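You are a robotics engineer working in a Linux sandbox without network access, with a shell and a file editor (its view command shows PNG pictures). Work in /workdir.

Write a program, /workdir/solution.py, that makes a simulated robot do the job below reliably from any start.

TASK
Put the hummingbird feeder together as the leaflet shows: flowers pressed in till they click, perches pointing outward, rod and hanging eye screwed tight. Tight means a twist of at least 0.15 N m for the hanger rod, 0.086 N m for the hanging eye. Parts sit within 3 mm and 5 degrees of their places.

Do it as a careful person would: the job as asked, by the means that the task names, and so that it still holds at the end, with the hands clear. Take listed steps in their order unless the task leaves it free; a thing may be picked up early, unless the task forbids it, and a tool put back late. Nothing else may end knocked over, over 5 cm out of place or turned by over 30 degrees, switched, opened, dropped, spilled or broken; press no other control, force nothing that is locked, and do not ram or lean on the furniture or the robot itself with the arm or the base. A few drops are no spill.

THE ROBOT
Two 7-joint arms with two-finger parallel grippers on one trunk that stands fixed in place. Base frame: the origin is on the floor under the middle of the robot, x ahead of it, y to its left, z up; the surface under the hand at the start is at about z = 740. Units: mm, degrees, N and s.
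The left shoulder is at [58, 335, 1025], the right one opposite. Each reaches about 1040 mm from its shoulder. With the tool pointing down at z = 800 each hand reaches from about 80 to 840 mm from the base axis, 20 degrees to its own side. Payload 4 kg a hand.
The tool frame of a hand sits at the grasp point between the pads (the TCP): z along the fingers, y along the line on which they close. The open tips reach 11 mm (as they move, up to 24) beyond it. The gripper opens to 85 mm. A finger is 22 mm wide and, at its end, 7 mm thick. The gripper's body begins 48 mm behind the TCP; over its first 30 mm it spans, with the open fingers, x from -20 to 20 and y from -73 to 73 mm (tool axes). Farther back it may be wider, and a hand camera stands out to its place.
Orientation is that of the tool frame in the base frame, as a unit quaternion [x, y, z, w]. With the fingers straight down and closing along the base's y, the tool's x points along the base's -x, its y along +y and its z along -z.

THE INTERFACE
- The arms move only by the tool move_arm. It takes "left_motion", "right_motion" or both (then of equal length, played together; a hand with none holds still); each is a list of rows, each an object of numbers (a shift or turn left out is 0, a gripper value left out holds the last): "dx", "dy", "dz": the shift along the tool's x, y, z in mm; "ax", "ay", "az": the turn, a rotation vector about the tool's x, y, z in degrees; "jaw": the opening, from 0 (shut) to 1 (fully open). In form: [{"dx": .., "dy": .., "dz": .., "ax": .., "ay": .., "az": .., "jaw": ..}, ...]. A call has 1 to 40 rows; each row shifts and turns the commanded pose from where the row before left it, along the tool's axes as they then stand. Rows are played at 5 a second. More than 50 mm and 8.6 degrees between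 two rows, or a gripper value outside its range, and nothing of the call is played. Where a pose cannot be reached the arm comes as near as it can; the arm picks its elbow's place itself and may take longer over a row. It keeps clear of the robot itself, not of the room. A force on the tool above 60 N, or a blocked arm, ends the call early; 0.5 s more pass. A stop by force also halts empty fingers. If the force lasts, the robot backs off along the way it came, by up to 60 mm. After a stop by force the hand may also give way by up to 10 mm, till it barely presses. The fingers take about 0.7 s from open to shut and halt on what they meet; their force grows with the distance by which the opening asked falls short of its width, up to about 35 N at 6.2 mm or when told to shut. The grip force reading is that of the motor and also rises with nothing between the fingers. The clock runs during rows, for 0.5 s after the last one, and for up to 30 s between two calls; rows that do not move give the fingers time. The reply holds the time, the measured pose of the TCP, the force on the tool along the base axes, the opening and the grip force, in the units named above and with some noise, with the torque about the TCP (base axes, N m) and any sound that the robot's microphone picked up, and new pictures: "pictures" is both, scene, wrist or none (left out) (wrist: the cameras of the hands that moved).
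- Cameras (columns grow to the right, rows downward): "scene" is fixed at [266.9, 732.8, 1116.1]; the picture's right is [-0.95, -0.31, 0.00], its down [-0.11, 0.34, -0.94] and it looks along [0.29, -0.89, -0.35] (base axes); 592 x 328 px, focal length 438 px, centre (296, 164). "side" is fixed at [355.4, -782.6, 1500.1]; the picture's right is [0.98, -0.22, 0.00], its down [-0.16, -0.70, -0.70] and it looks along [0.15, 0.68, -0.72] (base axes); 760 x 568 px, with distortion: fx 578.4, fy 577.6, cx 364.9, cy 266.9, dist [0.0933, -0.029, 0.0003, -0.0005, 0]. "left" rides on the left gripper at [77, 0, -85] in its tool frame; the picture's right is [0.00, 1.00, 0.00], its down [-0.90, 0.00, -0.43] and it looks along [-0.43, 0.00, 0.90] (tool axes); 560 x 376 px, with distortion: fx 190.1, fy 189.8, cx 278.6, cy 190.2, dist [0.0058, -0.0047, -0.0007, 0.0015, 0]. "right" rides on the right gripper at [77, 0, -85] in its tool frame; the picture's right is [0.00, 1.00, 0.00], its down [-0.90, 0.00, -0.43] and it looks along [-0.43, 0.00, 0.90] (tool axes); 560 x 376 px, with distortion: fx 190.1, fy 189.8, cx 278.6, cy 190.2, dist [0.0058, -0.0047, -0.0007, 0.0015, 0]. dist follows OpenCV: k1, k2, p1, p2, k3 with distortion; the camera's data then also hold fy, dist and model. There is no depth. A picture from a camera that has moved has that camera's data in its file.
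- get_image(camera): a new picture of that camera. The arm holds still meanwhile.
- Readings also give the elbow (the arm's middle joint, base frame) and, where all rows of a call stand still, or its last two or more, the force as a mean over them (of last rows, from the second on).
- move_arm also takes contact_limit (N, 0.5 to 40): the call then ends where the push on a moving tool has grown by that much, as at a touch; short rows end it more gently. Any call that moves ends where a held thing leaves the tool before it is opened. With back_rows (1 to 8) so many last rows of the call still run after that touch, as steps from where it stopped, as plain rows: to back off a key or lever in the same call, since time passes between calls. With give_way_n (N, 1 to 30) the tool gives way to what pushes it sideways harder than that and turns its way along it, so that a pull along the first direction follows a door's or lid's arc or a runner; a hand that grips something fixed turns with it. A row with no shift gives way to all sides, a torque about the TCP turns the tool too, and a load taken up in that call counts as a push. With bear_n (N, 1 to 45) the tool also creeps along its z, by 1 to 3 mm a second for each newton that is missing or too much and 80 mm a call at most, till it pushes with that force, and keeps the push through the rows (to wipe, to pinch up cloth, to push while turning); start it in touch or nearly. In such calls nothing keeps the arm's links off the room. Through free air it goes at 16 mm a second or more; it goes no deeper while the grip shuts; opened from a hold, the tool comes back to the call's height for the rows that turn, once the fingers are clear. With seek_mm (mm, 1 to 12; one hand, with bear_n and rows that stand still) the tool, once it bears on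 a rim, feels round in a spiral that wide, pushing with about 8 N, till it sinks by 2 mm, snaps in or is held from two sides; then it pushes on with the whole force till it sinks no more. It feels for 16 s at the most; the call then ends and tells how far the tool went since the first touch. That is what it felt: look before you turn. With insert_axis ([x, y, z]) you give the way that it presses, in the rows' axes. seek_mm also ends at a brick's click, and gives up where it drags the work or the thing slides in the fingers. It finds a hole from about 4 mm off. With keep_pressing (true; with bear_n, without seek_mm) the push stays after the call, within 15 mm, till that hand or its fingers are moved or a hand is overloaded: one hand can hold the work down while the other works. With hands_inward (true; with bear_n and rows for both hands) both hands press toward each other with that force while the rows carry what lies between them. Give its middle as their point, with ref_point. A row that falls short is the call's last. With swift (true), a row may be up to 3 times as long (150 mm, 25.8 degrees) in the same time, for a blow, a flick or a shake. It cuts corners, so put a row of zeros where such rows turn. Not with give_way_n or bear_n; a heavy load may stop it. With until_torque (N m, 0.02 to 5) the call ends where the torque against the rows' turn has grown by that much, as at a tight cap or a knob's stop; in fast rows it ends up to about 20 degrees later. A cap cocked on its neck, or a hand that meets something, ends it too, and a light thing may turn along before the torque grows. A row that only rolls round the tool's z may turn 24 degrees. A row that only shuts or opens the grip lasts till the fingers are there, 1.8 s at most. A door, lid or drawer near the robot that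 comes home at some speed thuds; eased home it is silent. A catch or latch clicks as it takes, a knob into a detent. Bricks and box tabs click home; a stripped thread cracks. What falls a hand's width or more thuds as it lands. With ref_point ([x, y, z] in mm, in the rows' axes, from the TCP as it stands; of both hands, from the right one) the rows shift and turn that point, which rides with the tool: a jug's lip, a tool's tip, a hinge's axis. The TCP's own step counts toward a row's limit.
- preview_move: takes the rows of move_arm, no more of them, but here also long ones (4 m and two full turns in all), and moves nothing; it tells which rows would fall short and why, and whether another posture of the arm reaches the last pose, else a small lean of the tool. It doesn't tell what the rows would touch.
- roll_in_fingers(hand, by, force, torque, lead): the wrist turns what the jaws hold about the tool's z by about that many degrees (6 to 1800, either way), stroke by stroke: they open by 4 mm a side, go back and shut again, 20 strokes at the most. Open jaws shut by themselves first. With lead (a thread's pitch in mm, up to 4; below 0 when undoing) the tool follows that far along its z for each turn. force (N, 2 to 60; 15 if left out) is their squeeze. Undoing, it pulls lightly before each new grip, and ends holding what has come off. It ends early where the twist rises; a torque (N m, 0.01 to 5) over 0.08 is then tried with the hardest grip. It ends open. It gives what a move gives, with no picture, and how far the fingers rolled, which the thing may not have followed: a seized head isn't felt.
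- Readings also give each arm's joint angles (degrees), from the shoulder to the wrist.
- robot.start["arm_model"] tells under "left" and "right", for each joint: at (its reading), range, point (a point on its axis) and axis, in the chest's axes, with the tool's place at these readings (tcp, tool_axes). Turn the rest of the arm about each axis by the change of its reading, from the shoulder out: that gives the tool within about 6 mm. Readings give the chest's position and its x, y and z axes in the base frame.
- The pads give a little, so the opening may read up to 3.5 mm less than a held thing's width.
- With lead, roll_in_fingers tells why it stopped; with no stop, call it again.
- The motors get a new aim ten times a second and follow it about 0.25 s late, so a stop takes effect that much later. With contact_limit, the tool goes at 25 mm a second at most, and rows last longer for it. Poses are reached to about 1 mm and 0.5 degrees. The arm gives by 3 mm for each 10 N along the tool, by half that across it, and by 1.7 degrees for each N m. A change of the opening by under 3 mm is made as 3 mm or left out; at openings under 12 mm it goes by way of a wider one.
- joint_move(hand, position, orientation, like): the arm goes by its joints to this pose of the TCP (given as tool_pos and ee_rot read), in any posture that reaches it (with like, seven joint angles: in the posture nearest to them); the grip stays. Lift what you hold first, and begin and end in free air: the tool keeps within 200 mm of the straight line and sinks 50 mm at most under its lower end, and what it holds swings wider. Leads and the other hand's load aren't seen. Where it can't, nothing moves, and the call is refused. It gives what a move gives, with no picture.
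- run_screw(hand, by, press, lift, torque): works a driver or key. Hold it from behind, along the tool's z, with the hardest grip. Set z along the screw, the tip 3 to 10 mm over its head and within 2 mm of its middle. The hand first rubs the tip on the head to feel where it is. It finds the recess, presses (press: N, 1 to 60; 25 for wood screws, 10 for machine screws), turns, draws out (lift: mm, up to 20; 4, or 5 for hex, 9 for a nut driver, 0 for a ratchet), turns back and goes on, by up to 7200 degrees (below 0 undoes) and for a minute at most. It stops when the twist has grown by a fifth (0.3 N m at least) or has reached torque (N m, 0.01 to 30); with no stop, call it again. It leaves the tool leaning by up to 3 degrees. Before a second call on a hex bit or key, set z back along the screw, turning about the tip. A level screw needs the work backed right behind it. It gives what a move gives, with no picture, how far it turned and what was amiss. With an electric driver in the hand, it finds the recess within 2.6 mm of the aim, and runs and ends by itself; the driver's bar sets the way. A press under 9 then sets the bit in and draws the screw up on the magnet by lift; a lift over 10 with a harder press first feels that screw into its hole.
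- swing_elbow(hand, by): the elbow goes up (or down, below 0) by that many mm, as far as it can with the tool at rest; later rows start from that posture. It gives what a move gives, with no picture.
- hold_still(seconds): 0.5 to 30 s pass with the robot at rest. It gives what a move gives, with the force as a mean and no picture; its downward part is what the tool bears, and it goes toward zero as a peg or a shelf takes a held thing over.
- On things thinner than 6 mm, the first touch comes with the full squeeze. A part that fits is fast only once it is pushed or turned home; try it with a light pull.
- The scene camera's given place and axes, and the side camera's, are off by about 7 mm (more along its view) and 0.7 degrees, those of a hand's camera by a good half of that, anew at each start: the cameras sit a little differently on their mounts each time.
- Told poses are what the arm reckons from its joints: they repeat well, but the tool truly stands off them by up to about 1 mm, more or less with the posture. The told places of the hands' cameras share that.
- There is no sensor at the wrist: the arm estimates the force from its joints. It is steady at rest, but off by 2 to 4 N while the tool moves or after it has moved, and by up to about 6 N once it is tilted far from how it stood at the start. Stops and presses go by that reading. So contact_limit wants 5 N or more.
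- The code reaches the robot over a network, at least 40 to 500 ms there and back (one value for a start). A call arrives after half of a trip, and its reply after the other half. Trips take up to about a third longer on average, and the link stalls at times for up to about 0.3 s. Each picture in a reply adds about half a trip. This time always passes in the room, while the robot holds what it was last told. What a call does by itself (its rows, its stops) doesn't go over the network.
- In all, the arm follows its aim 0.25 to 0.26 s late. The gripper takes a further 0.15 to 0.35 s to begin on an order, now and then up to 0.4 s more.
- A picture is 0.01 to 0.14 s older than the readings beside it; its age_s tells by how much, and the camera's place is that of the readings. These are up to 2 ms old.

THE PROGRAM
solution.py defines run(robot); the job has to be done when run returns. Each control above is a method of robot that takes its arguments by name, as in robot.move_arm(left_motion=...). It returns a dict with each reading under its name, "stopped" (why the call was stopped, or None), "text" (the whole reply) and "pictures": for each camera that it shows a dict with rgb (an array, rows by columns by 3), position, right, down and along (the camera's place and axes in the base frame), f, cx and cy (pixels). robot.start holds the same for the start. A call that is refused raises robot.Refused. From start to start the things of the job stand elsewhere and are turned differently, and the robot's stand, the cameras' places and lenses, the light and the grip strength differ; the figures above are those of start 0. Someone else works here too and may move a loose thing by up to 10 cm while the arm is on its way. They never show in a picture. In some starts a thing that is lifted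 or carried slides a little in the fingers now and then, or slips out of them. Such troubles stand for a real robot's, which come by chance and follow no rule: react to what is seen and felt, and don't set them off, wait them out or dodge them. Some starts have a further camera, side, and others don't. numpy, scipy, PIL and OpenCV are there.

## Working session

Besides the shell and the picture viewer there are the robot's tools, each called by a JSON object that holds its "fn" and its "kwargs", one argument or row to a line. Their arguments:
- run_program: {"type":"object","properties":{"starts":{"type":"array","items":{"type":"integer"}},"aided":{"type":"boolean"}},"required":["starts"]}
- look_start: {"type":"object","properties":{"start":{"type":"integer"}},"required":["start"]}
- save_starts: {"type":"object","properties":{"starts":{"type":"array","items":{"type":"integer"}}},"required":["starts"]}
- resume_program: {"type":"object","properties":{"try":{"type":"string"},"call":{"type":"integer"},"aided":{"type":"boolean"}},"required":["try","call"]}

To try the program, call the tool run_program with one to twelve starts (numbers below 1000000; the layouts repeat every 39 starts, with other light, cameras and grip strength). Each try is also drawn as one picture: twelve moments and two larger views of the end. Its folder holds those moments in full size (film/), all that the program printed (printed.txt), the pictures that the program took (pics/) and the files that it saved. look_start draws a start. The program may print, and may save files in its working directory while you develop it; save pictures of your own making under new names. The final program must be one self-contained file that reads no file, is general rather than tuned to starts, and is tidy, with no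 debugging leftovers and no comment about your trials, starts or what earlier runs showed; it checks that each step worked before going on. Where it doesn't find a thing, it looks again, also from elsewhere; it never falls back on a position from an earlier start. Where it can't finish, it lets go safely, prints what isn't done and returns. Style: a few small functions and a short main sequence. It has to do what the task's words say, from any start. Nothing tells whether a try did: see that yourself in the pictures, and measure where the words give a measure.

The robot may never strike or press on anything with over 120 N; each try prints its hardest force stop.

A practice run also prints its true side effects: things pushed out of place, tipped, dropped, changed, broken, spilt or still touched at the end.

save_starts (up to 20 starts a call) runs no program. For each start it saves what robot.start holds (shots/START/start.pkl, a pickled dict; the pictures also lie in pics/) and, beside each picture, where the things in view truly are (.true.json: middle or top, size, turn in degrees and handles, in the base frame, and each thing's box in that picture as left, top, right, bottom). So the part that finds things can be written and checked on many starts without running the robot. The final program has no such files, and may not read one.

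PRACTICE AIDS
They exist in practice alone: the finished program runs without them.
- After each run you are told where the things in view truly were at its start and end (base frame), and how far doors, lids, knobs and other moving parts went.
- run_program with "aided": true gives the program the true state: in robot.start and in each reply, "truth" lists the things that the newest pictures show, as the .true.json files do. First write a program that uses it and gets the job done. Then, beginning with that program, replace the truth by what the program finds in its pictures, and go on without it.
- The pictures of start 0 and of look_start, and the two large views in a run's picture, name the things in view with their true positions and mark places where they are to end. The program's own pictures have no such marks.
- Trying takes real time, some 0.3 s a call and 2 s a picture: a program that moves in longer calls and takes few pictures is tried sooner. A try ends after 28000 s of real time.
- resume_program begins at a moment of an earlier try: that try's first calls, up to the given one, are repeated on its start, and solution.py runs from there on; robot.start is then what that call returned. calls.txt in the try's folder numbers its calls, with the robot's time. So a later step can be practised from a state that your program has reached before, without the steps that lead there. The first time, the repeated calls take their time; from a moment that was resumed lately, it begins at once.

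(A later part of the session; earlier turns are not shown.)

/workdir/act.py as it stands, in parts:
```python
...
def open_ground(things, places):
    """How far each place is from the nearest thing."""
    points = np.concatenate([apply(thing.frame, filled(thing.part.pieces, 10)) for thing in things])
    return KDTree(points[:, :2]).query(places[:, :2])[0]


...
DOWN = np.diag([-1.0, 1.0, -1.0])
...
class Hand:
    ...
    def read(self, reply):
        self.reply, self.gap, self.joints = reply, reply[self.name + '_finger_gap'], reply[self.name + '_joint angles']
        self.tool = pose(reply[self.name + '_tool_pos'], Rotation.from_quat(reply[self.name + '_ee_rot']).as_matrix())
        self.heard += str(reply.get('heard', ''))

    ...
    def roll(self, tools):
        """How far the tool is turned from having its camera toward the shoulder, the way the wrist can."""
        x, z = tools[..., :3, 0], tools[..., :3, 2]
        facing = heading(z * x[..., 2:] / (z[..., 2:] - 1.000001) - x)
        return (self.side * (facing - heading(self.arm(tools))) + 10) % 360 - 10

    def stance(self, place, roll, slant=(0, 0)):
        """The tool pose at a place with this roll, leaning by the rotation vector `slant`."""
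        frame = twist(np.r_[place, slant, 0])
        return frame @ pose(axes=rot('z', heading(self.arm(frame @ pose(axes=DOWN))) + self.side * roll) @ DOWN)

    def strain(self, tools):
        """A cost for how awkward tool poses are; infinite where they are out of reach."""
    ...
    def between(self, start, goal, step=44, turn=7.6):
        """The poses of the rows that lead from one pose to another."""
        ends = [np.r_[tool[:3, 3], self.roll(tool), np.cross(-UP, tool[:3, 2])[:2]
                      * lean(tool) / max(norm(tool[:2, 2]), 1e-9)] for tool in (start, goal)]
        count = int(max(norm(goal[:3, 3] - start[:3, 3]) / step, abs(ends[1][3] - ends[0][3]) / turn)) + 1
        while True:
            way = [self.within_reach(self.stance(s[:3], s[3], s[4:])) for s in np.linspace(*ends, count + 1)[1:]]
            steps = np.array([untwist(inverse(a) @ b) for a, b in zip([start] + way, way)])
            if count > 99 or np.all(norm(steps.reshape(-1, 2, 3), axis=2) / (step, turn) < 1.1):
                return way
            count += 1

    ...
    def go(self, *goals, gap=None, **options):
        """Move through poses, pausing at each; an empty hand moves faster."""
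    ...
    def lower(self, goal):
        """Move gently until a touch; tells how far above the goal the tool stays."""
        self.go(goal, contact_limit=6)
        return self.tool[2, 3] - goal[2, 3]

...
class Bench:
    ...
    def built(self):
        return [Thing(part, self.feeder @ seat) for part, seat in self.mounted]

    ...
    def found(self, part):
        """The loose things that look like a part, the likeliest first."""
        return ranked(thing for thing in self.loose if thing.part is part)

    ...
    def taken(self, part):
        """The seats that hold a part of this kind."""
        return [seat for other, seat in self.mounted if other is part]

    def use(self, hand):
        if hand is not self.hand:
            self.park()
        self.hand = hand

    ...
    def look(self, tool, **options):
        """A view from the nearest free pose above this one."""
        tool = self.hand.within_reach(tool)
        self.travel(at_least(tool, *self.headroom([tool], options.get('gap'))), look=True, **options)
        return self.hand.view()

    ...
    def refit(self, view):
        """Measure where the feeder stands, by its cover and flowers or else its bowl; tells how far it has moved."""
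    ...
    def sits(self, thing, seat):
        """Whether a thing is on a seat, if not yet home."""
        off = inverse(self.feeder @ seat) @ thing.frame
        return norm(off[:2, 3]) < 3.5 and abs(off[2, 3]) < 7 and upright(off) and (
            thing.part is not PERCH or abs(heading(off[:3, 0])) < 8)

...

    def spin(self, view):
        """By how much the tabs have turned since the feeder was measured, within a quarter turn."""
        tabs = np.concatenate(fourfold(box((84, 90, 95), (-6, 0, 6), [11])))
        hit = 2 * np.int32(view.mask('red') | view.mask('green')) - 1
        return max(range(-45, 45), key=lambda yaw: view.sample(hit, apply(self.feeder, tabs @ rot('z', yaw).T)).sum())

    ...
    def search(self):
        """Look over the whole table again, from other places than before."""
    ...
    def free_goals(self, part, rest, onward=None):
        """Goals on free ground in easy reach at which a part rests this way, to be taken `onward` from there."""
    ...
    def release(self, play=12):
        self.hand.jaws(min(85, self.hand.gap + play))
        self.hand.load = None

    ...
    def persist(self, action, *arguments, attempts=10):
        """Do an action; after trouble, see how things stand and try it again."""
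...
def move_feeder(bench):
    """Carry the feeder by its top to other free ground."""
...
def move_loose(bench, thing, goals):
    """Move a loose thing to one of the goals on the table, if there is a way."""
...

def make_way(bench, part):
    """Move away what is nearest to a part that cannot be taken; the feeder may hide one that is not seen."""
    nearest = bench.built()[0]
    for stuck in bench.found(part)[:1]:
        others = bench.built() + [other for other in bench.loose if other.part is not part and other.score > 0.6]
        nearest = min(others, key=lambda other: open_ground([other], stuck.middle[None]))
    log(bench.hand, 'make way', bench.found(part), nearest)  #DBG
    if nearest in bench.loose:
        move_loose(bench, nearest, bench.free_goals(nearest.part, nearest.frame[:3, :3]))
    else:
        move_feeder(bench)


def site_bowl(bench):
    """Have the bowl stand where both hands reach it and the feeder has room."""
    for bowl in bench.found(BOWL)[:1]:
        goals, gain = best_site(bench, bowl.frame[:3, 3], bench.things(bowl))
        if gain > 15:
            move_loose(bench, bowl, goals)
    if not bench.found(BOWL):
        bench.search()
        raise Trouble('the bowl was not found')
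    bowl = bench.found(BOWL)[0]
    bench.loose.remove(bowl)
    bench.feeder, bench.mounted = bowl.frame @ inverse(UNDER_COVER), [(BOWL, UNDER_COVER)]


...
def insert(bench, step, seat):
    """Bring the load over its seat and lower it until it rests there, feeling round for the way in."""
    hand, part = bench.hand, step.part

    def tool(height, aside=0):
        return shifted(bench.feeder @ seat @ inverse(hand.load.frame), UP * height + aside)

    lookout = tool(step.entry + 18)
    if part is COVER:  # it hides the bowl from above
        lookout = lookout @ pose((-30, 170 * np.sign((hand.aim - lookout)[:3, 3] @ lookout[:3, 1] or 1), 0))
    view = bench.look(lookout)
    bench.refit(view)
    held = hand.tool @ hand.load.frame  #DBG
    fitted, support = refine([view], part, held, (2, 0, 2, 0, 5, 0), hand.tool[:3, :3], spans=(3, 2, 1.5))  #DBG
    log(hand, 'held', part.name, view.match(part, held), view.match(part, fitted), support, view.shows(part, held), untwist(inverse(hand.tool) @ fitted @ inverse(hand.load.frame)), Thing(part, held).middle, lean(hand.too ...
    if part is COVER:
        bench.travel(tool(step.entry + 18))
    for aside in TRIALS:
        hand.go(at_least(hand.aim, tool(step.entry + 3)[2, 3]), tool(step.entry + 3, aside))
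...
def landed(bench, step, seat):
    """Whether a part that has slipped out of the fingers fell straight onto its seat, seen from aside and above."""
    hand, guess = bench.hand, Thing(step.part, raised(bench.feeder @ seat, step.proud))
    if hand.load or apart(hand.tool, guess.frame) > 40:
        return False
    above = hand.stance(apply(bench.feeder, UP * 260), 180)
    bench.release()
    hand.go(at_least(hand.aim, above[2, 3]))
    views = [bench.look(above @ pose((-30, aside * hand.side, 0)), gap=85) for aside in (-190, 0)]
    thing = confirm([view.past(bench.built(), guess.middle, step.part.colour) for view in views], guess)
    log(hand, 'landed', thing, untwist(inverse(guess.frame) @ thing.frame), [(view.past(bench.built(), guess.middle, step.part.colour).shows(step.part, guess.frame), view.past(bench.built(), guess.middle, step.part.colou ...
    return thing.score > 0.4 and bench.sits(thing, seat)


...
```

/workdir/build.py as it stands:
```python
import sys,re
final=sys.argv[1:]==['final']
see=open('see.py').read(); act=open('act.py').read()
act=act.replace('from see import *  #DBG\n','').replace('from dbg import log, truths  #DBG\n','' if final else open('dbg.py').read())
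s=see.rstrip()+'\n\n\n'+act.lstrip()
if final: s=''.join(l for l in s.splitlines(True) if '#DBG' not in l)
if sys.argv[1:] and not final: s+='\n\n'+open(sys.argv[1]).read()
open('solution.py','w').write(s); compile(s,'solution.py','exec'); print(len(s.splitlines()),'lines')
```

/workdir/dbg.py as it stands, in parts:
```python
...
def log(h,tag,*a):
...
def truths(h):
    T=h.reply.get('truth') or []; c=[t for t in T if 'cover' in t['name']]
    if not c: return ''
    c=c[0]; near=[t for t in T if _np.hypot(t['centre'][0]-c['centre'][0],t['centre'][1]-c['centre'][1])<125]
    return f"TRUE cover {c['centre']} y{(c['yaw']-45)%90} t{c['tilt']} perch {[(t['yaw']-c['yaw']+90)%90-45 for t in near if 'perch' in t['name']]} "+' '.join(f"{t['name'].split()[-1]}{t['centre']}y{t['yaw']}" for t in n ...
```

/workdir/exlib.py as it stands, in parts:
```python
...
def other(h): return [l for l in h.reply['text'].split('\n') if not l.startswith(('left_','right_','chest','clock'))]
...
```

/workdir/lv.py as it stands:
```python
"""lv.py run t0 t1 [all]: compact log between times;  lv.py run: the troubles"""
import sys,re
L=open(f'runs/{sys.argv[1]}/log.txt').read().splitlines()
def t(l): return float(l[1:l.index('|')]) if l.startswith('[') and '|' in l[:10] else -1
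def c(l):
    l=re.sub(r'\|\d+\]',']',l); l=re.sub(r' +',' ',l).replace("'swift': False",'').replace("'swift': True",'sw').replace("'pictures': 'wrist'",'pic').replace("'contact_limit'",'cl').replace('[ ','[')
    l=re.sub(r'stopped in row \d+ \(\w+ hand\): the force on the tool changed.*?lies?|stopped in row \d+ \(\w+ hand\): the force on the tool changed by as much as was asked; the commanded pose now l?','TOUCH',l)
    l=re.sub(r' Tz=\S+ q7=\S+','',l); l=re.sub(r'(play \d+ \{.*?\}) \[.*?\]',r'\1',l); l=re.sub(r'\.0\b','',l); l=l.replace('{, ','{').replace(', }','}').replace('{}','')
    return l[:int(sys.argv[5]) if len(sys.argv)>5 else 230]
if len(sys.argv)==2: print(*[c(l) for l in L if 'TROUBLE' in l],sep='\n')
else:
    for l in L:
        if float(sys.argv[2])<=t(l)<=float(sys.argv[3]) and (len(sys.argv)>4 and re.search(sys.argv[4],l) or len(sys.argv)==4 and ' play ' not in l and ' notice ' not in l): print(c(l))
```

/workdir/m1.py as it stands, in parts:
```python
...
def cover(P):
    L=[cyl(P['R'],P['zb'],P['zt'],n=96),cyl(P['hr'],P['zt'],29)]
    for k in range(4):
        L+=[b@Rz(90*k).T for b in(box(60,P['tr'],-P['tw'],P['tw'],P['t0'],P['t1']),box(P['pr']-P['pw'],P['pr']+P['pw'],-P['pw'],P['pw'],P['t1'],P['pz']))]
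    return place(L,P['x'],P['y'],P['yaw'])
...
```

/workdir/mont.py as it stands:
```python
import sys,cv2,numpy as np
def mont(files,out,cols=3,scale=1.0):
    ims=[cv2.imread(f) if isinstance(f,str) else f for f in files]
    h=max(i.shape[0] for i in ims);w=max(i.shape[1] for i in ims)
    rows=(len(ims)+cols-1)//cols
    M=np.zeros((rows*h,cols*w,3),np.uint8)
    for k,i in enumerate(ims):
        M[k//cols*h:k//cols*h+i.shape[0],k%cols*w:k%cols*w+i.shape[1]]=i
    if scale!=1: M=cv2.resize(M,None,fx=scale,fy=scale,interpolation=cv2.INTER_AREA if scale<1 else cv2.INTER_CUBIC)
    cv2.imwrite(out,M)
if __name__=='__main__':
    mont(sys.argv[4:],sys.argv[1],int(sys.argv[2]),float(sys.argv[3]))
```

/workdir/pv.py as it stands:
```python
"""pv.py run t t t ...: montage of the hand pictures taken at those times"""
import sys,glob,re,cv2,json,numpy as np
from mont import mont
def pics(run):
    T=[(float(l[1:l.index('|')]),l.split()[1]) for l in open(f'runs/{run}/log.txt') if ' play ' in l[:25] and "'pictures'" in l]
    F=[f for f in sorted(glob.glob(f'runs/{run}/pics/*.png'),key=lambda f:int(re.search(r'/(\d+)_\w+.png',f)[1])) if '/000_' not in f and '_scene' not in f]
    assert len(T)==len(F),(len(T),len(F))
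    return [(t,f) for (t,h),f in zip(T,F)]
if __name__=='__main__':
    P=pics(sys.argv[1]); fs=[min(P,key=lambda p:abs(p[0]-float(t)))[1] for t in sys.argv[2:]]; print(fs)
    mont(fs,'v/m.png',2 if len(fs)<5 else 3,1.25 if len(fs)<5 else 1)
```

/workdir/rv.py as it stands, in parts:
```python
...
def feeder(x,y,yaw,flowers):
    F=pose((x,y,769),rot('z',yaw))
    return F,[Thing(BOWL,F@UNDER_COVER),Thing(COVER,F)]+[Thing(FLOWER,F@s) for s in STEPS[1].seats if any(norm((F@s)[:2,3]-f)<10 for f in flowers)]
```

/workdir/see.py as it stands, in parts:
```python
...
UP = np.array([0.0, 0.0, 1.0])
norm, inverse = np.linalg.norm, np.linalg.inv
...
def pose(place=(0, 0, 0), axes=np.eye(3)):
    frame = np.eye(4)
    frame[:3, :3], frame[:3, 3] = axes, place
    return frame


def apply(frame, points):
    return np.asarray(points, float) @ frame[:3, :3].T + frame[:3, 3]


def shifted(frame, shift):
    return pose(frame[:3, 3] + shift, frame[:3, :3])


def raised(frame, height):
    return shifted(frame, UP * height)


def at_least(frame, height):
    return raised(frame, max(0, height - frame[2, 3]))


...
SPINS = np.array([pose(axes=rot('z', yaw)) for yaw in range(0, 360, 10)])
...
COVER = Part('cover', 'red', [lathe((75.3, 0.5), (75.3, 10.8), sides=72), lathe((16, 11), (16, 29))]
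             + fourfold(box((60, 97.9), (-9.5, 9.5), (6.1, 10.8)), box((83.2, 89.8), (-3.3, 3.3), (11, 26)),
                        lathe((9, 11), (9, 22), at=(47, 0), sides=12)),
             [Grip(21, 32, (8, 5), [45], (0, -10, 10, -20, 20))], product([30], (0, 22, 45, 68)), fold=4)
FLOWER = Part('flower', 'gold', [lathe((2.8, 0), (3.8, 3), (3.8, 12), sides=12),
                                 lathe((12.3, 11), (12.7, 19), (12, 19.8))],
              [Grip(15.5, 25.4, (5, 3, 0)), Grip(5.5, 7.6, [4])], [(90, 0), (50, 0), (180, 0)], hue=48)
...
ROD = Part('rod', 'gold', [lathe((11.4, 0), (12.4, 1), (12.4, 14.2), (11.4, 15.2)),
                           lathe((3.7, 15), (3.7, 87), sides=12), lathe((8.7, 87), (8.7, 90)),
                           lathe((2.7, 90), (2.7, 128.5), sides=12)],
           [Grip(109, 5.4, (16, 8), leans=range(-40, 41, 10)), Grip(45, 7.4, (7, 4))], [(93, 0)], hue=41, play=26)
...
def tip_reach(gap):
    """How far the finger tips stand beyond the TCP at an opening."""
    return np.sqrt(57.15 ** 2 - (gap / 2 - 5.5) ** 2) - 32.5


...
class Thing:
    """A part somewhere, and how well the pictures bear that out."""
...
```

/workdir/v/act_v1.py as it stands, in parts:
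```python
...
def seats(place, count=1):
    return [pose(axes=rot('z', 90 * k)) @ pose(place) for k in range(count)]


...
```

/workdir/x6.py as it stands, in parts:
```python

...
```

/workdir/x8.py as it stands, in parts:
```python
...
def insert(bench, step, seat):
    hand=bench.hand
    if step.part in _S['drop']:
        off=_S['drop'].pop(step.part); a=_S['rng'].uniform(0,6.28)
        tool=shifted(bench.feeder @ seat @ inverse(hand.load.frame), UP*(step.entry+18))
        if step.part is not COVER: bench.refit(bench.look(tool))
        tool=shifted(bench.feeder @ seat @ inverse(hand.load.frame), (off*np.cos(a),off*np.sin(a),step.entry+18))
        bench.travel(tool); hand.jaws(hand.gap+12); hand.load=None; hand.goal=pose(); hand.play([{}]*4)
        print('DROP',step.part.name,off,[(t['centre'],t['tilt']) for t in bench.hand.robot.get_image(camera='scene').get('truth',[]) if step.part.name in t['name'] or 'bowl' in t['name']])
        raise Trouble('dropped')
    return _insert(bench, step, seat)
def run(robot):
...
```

```bash
cd /workdir && for n in 6 7 9 11; do echo == $n; t=$(python lv.py 042_start$n | grep dropped | tail -1 | sed 's/^\[\([0-9.]*\)\].*/\1/'); python lv.py 042_start$n $t $(python -c "print($t+150)") 'notice|plan|make way|TROUBLE|find feeder|move feeder' 420 | sed 's/leaflet.*//' | head -14; done
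```

```text
== 6
[423.1] l TROUBLE dropped 
[428.6] l find feeder cover[550. 20.1 769. ] y-110 t0 s0.64 cover[550.2 19.8 769. ] y-110 t0 s1.00
[428.6] l notice [rod[668.7 308.6 740. ] y-13 t0 s0.84; eye[728.2 -247.4 751.7] y53 t90 s0.75; moat[465.2 333.4 740. ] y-4 t0 s1.01; washer[485.5 319.7 752.9] y34 t90 s0.76; washer[540.1 47.3 779.8] y-1 t0 s0.66] [
[428.6] l plan None
[480.9] r find feeder cover[550. 20.8 769. ] y-110 t0 s0.64 cover[550. 20.1 769. ] y-110 t0 s1.00
[480.9] r notice [moat[464.4 333.5 740. ] y-0 t0 s1.00; washer[540.3 47.3 784.3] y-1 t2 s0.60; rod[669.2 308. 740. ] y-8 t0 s0.87; eye[727.8 -247.7 751.7] y54 t90 s0.74] [
[480.9] r plan None
[480.9] r make way [washer[540.3 47.3 784.3] y-1 t2 s0.60] cover[550. 20.8 769. ] y-110 t0 s1.00
[480.9] r move feeder cost 2.7 left feeder[550. 20.8 740. ] y-110 t0 s1.00 w6 hc0 lean 0 roll 102 -> [400. 170. 740.] t0 ground
[529.9] l find feeder cover[400.7 169.4 768.5] y80 t0 s0.64 cover[400. 170. 769.] y-100 t0 s1.00
[529.9] l notice [moat[464.4 333.5 740. ] y-0 t0 s1.00; rod[669.2 308. 740. ] y-8 t0 s0.87; eye[727.8 -247.7 751.7] y54 t90 s0.74] [
[529.9] l TROUBLE found no way to take the washer 
[536.5] l find feeder cover[400.4 169.7 768.5] y80 t0 s0.59 cover[400.7 169.4 769. ] y-100 t0 s1.00
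[536.5] l notice [moat[464.4 333.5 740. ] y-0 t0 s1.00; rod[669.2 308. 740. ] y-8 t0 s0.87; eye[727.8 -247.7 751.7] y54 t90 s0.74; washer[386.9 191.1 792.7] y50 t90 s0.48] [
== 7
[471.5] l TROUBLE dropped 
[478] l find feeder cover[340.2 162.5 768.5] y9 t0 s0.63 cover[340.1 162.4 769. ] y-81 t0 s1.00
[478] l notice [moat[532.2 420.1 740. ] y-0 t0 s0.96; washer[912.1 175.1 752.9] y140 t90 s0.53; washer[246.1 -710.5 752.9] y74 t90 s0.43; washer[402. -695.2 752.9] y57 t90 s0.47; washer[556.3 -728.8 752.9] y39 t90 s0.43; eye[619.2 -104. 751.7] y174 t90 s0.81; rod[642. 304.1 740. ] y-8 t0 s0.86; washer[367.7 127.6 779.8] y-6 t0 s0.67] [
[478] l plan cost 32.5 left washer[367.7 127.6 779.8] y-6 t0 s0.67 w25.8 hc2.3 lean 10 roll 230 -> [340. 162. 798.] t0 seat MID [368. 128. 784.] TRUTH [([367, 127, 784], 64, 0)]
[495.8] l notice [moat[532.2 420.1 740. ] y-0 t0 s0.96; washer[912.1 175.1 752.9] y140 t90 s0.53; washer[246.1 -710.5 752.9] y74 t90 s0.43; washer[402. -695.2 752.9] y57 t90 s0.47; washer[556.3 -728.8 752.9] y39 t90 s0.43; eye[619.2 -104. 751.7] y174 t90 s0.81; rod[642. 304.1 740. ] y-8 t0 s0.86; washer[367.5 127.4 779.8] y-4 t0 s0.75] [
[495.8] l plan cost 31.9 left washer[367.5 127.4 779.8] y-4 t0 s0.75 w25.8 hc2.3 lean 10 roll 224 -> [340. 162. 798.] t0 seat MID [368. 127. 784.] TRUTH [([367, 127, 784], 64, 0)]
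[515.2] l TROUBLE the feeder is not where it stood 
[525.8] l find feeder cover[348.8 114.2 768.5] y7 t0 s0.61 cover[340.2 162.5 769. ] y-81 t0 s1.00
[525.8] l notice [moat[532.2 420.1 740. ] y-0 t0 s0.96; washer[912.1 175.1 752.9] y140 t90 s0.53; washer[246.1 -710.5 752.9] y74 t90 s0.43; washer[402. -695.2 752.9] y57 t90 s0.47; washer[556.3 -728.8 752.9] y39 t90 s0.43; eye[619.2 -104. 751.7] y174 t90 s0.81; rod[642. 304.1 740. ] y-8 t0 s0.86; washer[367.5 127.4 779.8] y106 t0 s1.00] [
[525.8] l plan None
[597.1] r find feeder cover[349.4 114.1 769. ] y-83 t0 s0.57 cover[348.8 114.2 769. ] y-83 t0 s1.00
[597.1] r notice [moat[532.2 419.9 740. ] y2 t0 s0.95; washer[362.2 126.3 779.8] y3 t0 s0.54; eye[620.2 -103.6 751.7] y177 t90 s0.73; rod[641.7 304.4 740. ] y-5 t0 s0.78] [
[597.1] r plan None
[597.1] r make way [washer[362.2 126.3 779.8] y3 t0 s0.54] bowl[349.4 114.1 740. ] y-83 t0 s1.00
== 9
[398.5] l TROUBLE dropped 
[403.9] l find feeder cover[404.2 81.5 768.5] y15 t0 s0.64 cover[403.9 81.3 769. ] y105 t0 s1.00
[403.9] l notice [rod[670.3 377.7 740. ] y-12 t0 s0.85; washer[750.5 -652.9 752.9] y92 t90 s0.41; moat[354.8 286.9 740. ] y-2 t0 s0.96; washer[426.2 105.9 779.8] y-5 t0 s0.65; eye[544.3 50.4 751.7] y46 t90 s0.86] [
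[403.9] l plan None
[471.3] r find feeder cover[405.2 82.4 768.5] y15 t0 s0.55 cover[404.2 81.5 769. ] y105 t0 s1.00
[471.3] r notice [moat[355.4 285.9 740. ] y1 t0 s1.00; washer[427.2 106.9 779.8] y0 t0 s0.62; rod[670.4 378.3 740. ] y14 t0 s0.86; eye[543.5 50.4 751.7] y48 t90 s0.64] [
[471.3] r plan None
[471.3] r make way [washer[427.2 106.9 779.8] y0 t0 s0.62] bowl[405.2 82.4 740. ] y105 t0 s1.00
[471.3] r move feeder cost 2.3 left feeder[405.2 82.4 740. ] y105 t0 s1.00 w6 hc0 lean 0 roll 111 -> [340. -120. 740.] t0 ground
[520.3] l find feeder cover[340. -120. 769.] y80 t0 s0.00 cover[340. -120. 769.] y80 t0 s1.00
[520.3] l notice [moat[355.4 285.9 740. ] y1 t0 s1.00; rod[670.4 378.3 740. ] y14 t0 s0.86; washer[373.7 -96.8 792.7] y-9 t90 s0.57; eye[544.3 50.2 751.7] y47 t90 s0.81] [
[520.3] l TROUBLE found no way to take the washer 
[527] l find feeder cover[342. -119.3 769. ] y80 t0 s0.57 cover[340. -120. 769.] y80 t0 s1.00
[527] l notice [moat[355.4 285.9 740. ] y1 t0 s1.00; rod[670.4 378.3 740. ] y14 t0 s0.86; washer[372.6 -107. 779.8] y1 t0 s0.63; eye[544.6 50.6 751.7] y46 t90 s0.81] [
== 11
[579.8] l TROUBLE dropped 
[586.3] l find feeder cover[337.9 -178.9 768.5] y78 t0 s0.61 cover[337.7 -179. 769. ] y-103 t0 s1.00
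[586.3] l notice [moat[401.3 128. 740. ] y-1 t0 s0.95; rod[700.3 334.4 740. ] y3 t0 s0.77; eye[578.1 -309.6 751.7] y-101 t90 s0.77] [
[586.3] l plan None
[630.4] r find feeder cover[339.3 -178.6 769. ] y-102 t0 s0.65 cover[337.9 -178.9 769. ] y-102 t0 s1.00
[630.4] r notice [moat[402.2 128. 740. ] y-3 t0 s0.98; rod[700.2 335.3 740. ] y7 t0 s0.81; eye[580.6 -308.2 751.7] y-101 t90 s0.73] [
[630.4] r plan None
[630.4] r make way [] bowl[339.3 -178.6 740. ] y-102 t0 s1.00
[630.4] r move feeder cost 2.1 right feeder[339.3 -178.6 740. ] y-102 t0 s1.00 w6 hc0 lean 0 roll 101 -> [480. -20. 740.] t0 ground
[667.9] r find feeder cover[478.5 -19.8 769. ] y-100 t0 s0.57 cover[480. -20. 769.] y-100 t0 s1.00
[667.9] r notice [moat[402.2 128. 740. ] y-3 t0 s0.98; rod[700.2 335.3 740. ] y7 t0 s0.81; eye[580.6 -308.2 751.7] y-101 t90 s0.73; washer[420.6 108.6 752.9] y17 t90 s0.46] [
[667.9] r TROUBLE found no way to take the washer 
[675.4] r find feeder cover[478.5 -19.8 769. ] y-100 t0 s0.00 cover[478.5 -19.8 769. ] y-100 t0 s1.00
[675.4] r notice [moat[402.2 128. 740. ] y-3 t0 s0.98; rod[700.2 335.3 740. ] y7 t0 s0.81; eye[580.6 -308.2 751.7] y-101 t90 s0.73; washer[420.6 108.6 752.9] y17 t90 s0.46] [
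```

```bash
cd /workdir && python - <<'E'
from pv import pics
from mont import mont
def at(run,t): return min(pics(run),key=lambda p:abs(p[0]-t))[1]
fs=[at('042_start6',428.6),at('042_start7',495.8),at('042_start9',403.9),at('042_start11',579.8),at('042_start11',577.5),at('042_start10',137.9)]
print(fs); mont(fs,'v/m.png',2,1.4)
E
python lv.py 042_start7 495 516 . 200 | tail -14
```

```text
['runs/042_start6/pics/227_left.png', 'runs/042_start7/pics/229_left.png', 'runs/042_start9/pics/210_left.png', 'runs/042_start11/pics/246_left.png', 'runs/042_start11/pics/245_left.png', 'runs/042_start10/pics/066_left.png']
[495.8] l play 4 {sw, pic} p=[343.3 117. 859.2] roll=234 gap=32.3 F=[-0.1, 0.7, -2.1] 
[495.8] l notice [moat[532.2 420.1 740. ] y-0 t0 s0.96; washer[912.1 175.1 752.9] y140 t90 s0.53; washer[246.1 -710.5 752.9] y74 t90 s0.43; washer[402. -695.2 752.9] y57 t90 s0.47; washer[556.3 -728.8
[495.8] l plan cost 31.9 left washer[367.5 127.4 779.8] y-4 t0 s0.75 w25.8 hc2.3 lean 10 roll 224 -> [340. 162. 798.] t0 seat MID [368. 127. 784.] TRUTH [([367, 127, 784], 64, 0)]
[495.8] l joints [35.00; 25.50; 7.10; 114.50; -15.00; 47.40; -41.30] [211.90; 230.20; 1404.00]
[510.1] l play 5 {sw} p=[375.8 129.7 818. ] roll=224 gap=32.3 F=[0, 0.5, -0.2] 
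[511.7] l play 3 {cl: 6} p=[375.7 130.2 807.2] roll=224 gap=32.3 F=[-0.8, 0.1, 0.3] 
[513] l play 1  p=[376. 130.1 807.6] roll=224 gap=23.1 F=[-0.6, -0.2, 1.3] 
[513] l joints [30.00; 34.00; 5.00; 112.30; -14.30; 42.10; -30.80] [267.00; 217.00; 1373.00]
[515.2] l play 7 {pic} p=[348. 166.8 860.9] roll=232 gap=23.1 F=[-0.2, -1.1, -0.6] TRUTH [([340, 162, 837], 76, 1)]
[515.2] l refit [3.7 1.36 0. 0. 0. -19.48] 0.00 [342.16 159.02] -100.30 TRUE cover [347, 113, 783] y7 t0 perch [4, 6, -2, -2] 
[515.2] l TROUBLE the feeder is not where it stood 
[515.2] l joints [29.00; 23.10; 9.00; 118.60; -15.40; 46.10; -38.50] [208.10; 253.90; 1411.80]
```

View /workdir/v/m.png

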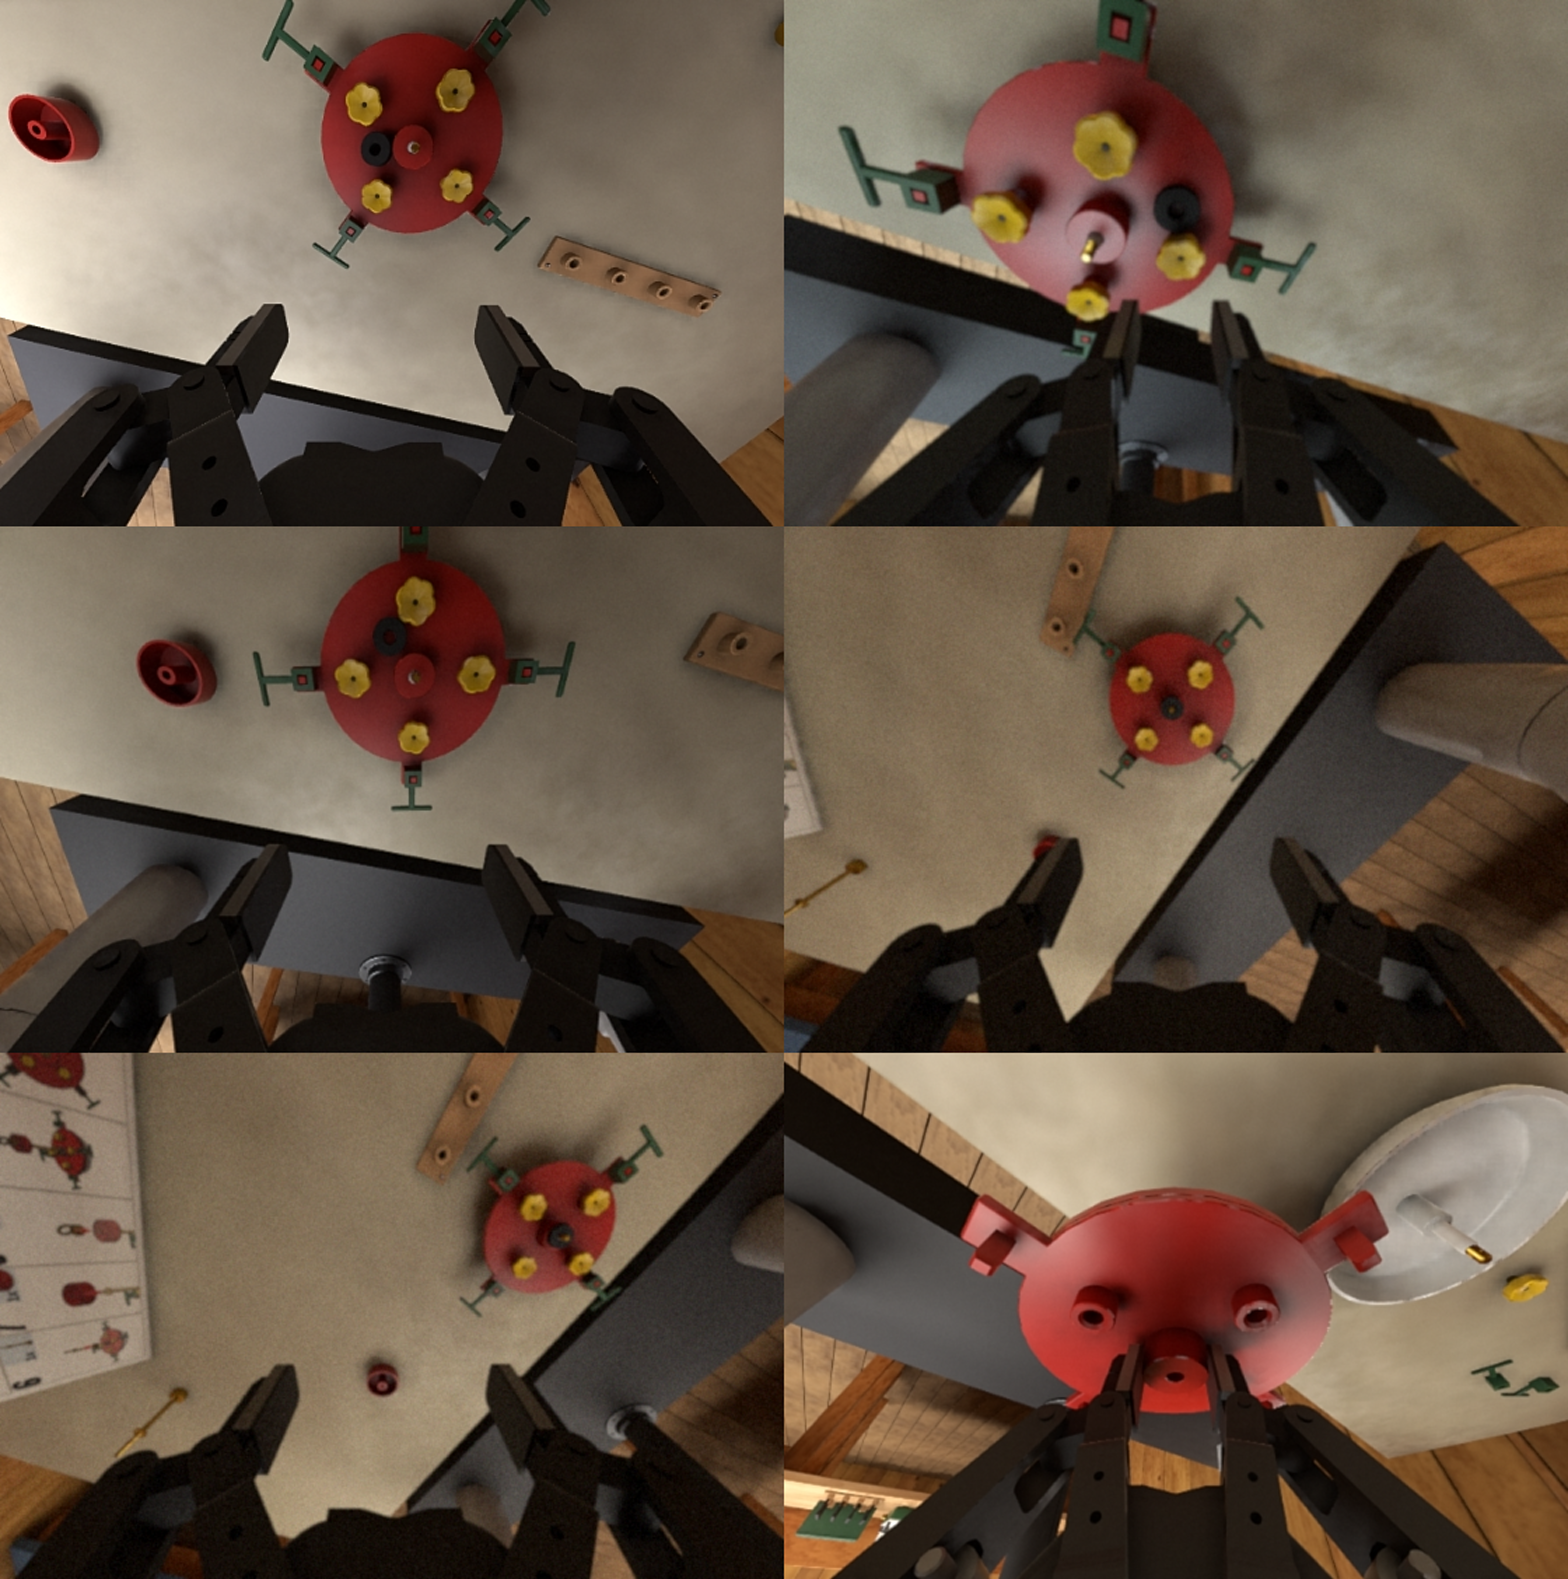

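```bash
cd /workdir && cat mkres.py; for n in 6 7 9 11 10; do echo == $n; grep -n "get_image\|scene" runs/042_start$n/calls.txt | cut -c1-160; done; head -3 runs/042_start6/calls.txt | cut -c1-200
```

```text
"""mkres.py RUN T: harness x6.py that goes on from time T of a run, and the call number"""
from t20 import *
import sys
run,t=sys.argv[1],float(sys.argv[2])
L=[l for l in open(f'runs/{run}/log.txt') if l.startswith('[') and '|' in l[:10] and float(l[1:l.index('|')])<=t]
F,K=state(run,t); done=[(k,j) for th in K for k in (0,1,2) for j,s in enumerate(STEPS[k].seats) if th.part is STEPS[k].part and norm((F@s-th.frame)[:3,3])<1]
done+=[(k,0) for k in (3,4,5,6) if any(f'inserted {STEPS[k].part.name}' in l for l in L)]
if done[-1][0]>2: done=[(k,j) for k in range(done[-1][0]+1) for j in range(len(STEPS[k].seats))]
m=re.search(r'rack\[(.*?)\] y(\S+)',[l for l in L if ' notice ' in l][-1]); M=mounts(run)
hand=[l for l in L if ' play ' in l[:25]][-1].split()[1]
open('x6.py','w').write(f'''
def run(robot):
    robot.start.setdefault('arm_model', {{'left':{{'point':[0,[58,335,0]]}},'right':{{'point':[0,[58,-335,0]]}}}})
    _v=Hand.view; Hand.view=lambda s:None; b=Bench(robot); Hand.view=_v; b.hand=b.hands[{int(hand=='r')}]; b.edge=210
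    for h,m in zip(b.hands,{[untwist(M[h]).round(3).tolist() for h in 'lr']}): h.mount=twist(np.array(m)); h.usual=[-16.8,30.6,-51.4,84.9,24.2,76.1,0]
    b.feeder=np.array({F.tolist()}); done={done}
    b.mounted=[(BOWL,UNDER_COVER)]+[(STEPS[k].part,STEPS[k].seats[j]) for k,j in done]
    b.fixed=[Thing(LEAFLET,np.array({K[-1].frame.tolist()})),Thing(RACK,pose({list(map(float,m[1].split()))},rot('z',{m[2]})))]
    b.search()
    todo=[s for k,s in enumerate(STEPS) for j in range(len(s.seats)) if (k,j) not in done][:{sys.argv[3] if len(sys.argv)>3 else 1}]
    for step in todo: b.persist(mount,step,attempts=4)
    if todo[-1].part is EYE: b.persist(square_perches, attempts=3)
    b.park()
''')
print(done,hand,[l.strip() for l in open(f'runs/{run}/calls.txt') if re.match(r' *\d+ [\d.]+ s',l) and float(l.split()[1])<=t+.05][-2:])
== 6
36:36 102.2 s get_image
184:184 416.4 s get_image
== 7
36:36 111.3 s get_image
183:183 464.0 s get_image
== 9
169:169 391.9 s get_image
== 11
44:44 139.9 s get_image
203:203 572.2 s get_image
== 10
36:36 105.8 s get_image
1 1.4 s move_arm
2 2.7 s move_arm
3 5.1 s move_arm
```

```bash
cd /workdir && python - <<'E'
s=open('act.py').read()
old=s[s.index("def make_way(bench, part):"):s.index("def site_bowl(bench):")]
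new='''def rake(bench, thing):
    """Push a thing out from among the flowers, with the fingers astride the boss of the cover."""
    def astray(lane):
        ahead, aside, _ = apply(inverse(lane), thing.middle)
        return ahead < 0, abs(abs(aside) - 26)

    lane = min(bench.feeder @ COVER.spins, key=astray)
    start = inverse(bench.feeder) @ lane @ pose((-16, 0, 13.5 + tip_reach(36)), DOWN)
    hand, start = min(product(bench.hands, start @ SPINS[::18]), key=lambda way: way[0].strain(bench.feeder @ way[1]))
    bench.use(hand)
    bench.refit(bench.look(raised(bench.feeder @ start, 50), gap=36))
    log(hand, 'rake', thing, apply(inverse(lane), thing.middle), truths(hand))  #DBG
    hand.go(raised(bench.feeder @ start, 25))
    if hand.lower(bench.feeder @ start) < 2.5:
        hand.go(shifted(hand.aim, 56 * lane[:3, 0]), contact_limit=6)


def make_way(bench, part):
    """Move away what is nearest to a part that cannot be taken; the feeder may hide one that is not seen."""
    nearest = bench.built()[0]
    for stuck in bench.found(part)[:1]:
        if bench.carries(stuck) and bench.taken(FLOWER) and not bench.taken(ROD):
            return rake(bench, stuck)
        others = bench.built() + [other for other in bench.loose if other.part is not part and other.score > 0.6]
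        nearest = min(others, key=lambda other: open_ground([other], stuck.middle[None]))
    log(bench.hand, 'make way', bench.found(part), nearest)  #DBG
    if nearest in bench.loose:
        move_loose(bench, nearest, bench.free_goals(nearest.part, nearest.frame[:3, :3]))
    else:
        move_feeder(bench)


'''
s=s.replace(old,new)
s=s.replace('''    def spin(self, view):
''','''    def carries(self, thing):
        """Whether a thing lies on the cover."""
        x, y, z = apply(inverse(self.feeder), thing.middle)
        return len(self.mounted) > 1 and z > 10 and np.hypot(x, y) < 75

    def spin(self, view):
''')
s=s.replace('''        lookout = lookout @ pose((-30, 170 * np.sign((hand.aim - lookout)[:3, 3] @ lookout[:3, 1] or 1), 0))
''','''        lookout = hand.stance(lookout[:3, 3], hand.roll(lookout))
        lookout = lookout @ pose((-30, 170 * np.sign((hand.aim - lookout)[:3, 3] @ lookout[:3, 1] or 1), 0))
''')
s=s.replace('''    above = hand.stance(apply(bench.feeder, UP * 260), 180)
    bench.release()
    hand.go(at_least(hand.aim, above[2, 3]))
    views = [bench.look(above @ pose((-30, aside * hand.side, 0)), gap=85) for aside in (-190, 0)]
''','''    far = 100 + 1.5 * step.part.radius
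    above = hand.stance(guess.middle + UP * far, 180)
    bench.release()
    hand.go(at_least(hand.aim, above[2, 3]))
    views = [bench.look(above @ pose((-30, aside * hand.side, 0)), gap=85) for aside in (-0.75 * far, 0)]
''')
s=s.replace("return thing.score > 0.4 and bench.sits(thing, seat)","return thing.score > 0.27 and bench.sits(thing, seat)")
open('act.py','w').write(s)
E
for a in "6 416.4" "7 464.0" "9 391.9" "11 572.2"; do set -- $a; python mkres.py 042_start$1 $2; cp x6.py x6_$1.py; done; cat x6_6.py
```

```text
[(0, 0), (1, 3), (1, 1), (1, 2), (1, 0), (2, 0), (2, 3), (2, 2), (2, 1)] l ['183 416.4 s move_arm', '184 416.4 s get_image']
[(0, 0), (1, 2), (1, 0), (1, 3), (1, 1), (2, 3), (2, 2), (2, 1), (2, 0)] l ['182 463.8 s move_arm', '183 464.0 s get_image']
[(0, 0), (1, 0), (1, 2), (1, 3), (1, 1), (2, 2), (2, 1), (2, 3), (2, 0)] l ['168 391.9 s move_arm', '169 391.9 s get_image']
[(0, 0), (1, 1), (1, 2), (1, 0), (1, 3), (2, 3), (2, 1), (2, 2), (2, 0)] l ['202 571.8 s move_arm', '203 572.2 s get_image']

def run(robot):
    robot.start.setdefault('arm_model', {'left':{'point':[0,[58,335,0]]},'right':{'point':[0,[58,-335,0]]}})
    _v=Hand.view; Hand.view=lambda s:None; b=Bench(robot); Hand.view=_v; b.hand=b.hands[0]; b.edge=210
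    for h,m in zip(b.hands,[[3.58, 5.23, -0.03, 0.35, 0.23, -0.31], [-0.49, -3.8, 0.91, 0.02, 0.03, 0.04]]): h.mount=twist(np.array(m)); h.usual=[-16.8,30.6,-51.4,84.9,24.2,76.1,0]
    b.feeder=np.array([[-0.3413640308231508, 0.9399311668734955, 0.0, 550.15], [-0.9399311668734955, -0.3413640308231508, 0.0, 19.84], [0.0, 0.0, 0.9999999999999999, 769.0], [0.0, 0.0, 0.0, 1.0]]); done=[(0, 0), (1, 3), (1, 1), (1, 2), (1, 0), (2, 0), (2, 3), (2, 2), (2, 1)]
    b.mounted=[(BOWL,UNDER_COVER)]+[(STEPS[k].part,STEPS[k].seats[j]) for k,j in done]
    b.fixed=[Thing(LEAFLET,np.array([[0.9961946980917455, -0.08715574274765817, 0.0, 815.2], [0.08715574274765817, 0.9961946980917455, 0.0, -36.0], [0.0, 0.0, 1.0, 740.0], [0.0, 0.0, 0.0, 1.0]])),Thing(RACK,pose([494.2, -279.9, 740.0],rot('z',90)))]
    b.search()
    todo=[s for k,s in enumerate(STEPS) for j in range(len(s.seats)) if (k,j) not in done][:1]
    for step in todo: b.persist(mount,step,attempts=4)
    if todo[-1].part is EYE: b.persist(square_perches, attempts=3)
    b.park()
```

```bash
cd /workdir && cat > mkdrop.py <<'E'
"""mkdrop.py x6_N.py offsets...: harness that drops the next part again at these offsets"""
import sys
s=open(sys.argv[1]).read()
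h=open('x8.py').read(); h=h[:h.index('def run(robot)')]
h=h.replace("if step.part in _S['drop']:","if _S['drop']:").replace("_S['drop'].pop(step.part)","_S['drop'].pop(0)")
s=s.replace("    b.search()\n",f"    _S['rng']=np.random.default_rng(int(robot.start['clock'])); _S['drop']={list(map(float,sys.argv[2:]))}\n    b.search()\n").replace('attempts=4','attempts=16')
s=s.replace("    for step in todo: b.persist(mount,step,attempts=16)","    while True:\n        b.persist(mount,todo[0],attempts=16)\n        if not _S['drop']: break\n        b.mounted.pop(); b.loose.append(Thing(todo[0].part,b.feeder@todo[0].seats[0]))")
open('x6.py','w').write(h+s)
E
python mkdrop.py x6_6.py 6 10 16 0 && python build.py x6.py
```

```text
1629 lines
```

{"fn": "resume_program", "kwargs": {
  "try": "042_start6",
  "call": 184,
  "aided": true
}}

```text
start 6: the program ran to its end; ended at 984 s after 171 calls; force stops 0; side effects: none; picture: runs/043_start6/film.png
truly, at the start (base frame, mm): nectar bowl middle [587.0, 29.0, 778.0], turned -96.0 degrees; feeder cover middle [376.0, 114.0, 754.0], turned 144.0 degrees; green perch middle [650.0, 193.0, 748.0], turned 103.0 degrees; green perch middle [573.0, -150.0, 748.0], turned 142.0 degrees; green perch middle [395.0, -88.0, 748.0], turned -114.0 degrees; green perch middle [538.0, -469.0, 748.0], turned -160.0 degrees; sealing washer middle [380.0, 288.0, 744.0], turned -162.0 degrees; ant moat middle [464.0, 334.0, 755.0], turned -46.0 degrees; feeder flower middle [747.0, 23.0, 750.0], turned -130.0 degrees; feeder flower middle [476.0, -264.0, 758.0], turned -168.0 degrees; feeder flower middle [663.0, -121.0, 750.0], turned 78.0 degrees; feeder flower middle [384.0, -390.0, 750.0], turned 37.0 degrees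; hanger rod middle [669.0, 309.0, 804.0], turned -112.0 degrees; hanging eye middle [746.0, -261.0, 752.0], turned 54.0 degrees; feeder leaflet middle [907.0, -27.0, 873.0], turned -85.0 degrees
truly, at the end (base frame, mm): nectar bowl middle [356.0, 186.0, 778.0], turned -46.0 degrees; feeder cover middle [355.0, 186.0, 783.0], turned 101.0 degrees; green perch middle [409.0, 291.0, 745.0], turned -111.0 degrees; green perch middle [270.0, 244.0, 788.0], turned 143.0 degrees; green perch middle [296.0, 102.0, 788.0], turned -130.0 degrees; green perch middle [440.0, 129.0, 788.0], turned -34.0 degrees; sealing washer middle [356.0, 186.0, 802.0], turned -77.0 degrees; ant moat middle [464.0, 334.0, 755.0], turned -46.0 degrees; feeder flower middle [329.0, 147.0, 792.0], turned -129.0 degrees; feeder flower middle [381.0, 225.0, 792.0], turned 164.0 degrees; feeder flower middle [316.0, 212.0, 792.0], turned 91.0 degrees; feeder flower middle [394.0, 160.0, 792.0], turned 60.0 degrees; hanger rod middle [669.0, 309.0, 804.0], turned -112.0 degrees; hanging eye middle [746.0, -261.0, 752.0], turned 54.0 degrees
Trying again: found no way to take the washer.
DROP washer 6.0 [([550.0, 21.0, 778.0], 0), ([572.0, 42.0, 792.0], 133)]
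Trying again: dropped.
Trying again: found no way to take the washer.
Trying again: found no way to take the washer.
Trying again: the feeder is not where it stood.
DROP washer 16.0 [([356.0, 186.0, 778.0], 0), ([356.0, 225.0, 784.0], 0)]
Trying again: dropped.
Trying again: found no way to take the washer.
DROP washer 0.0 [([356.0, 186.0, 778.0], 0), ([356.0, 186.0, 802.0], 0)]
```

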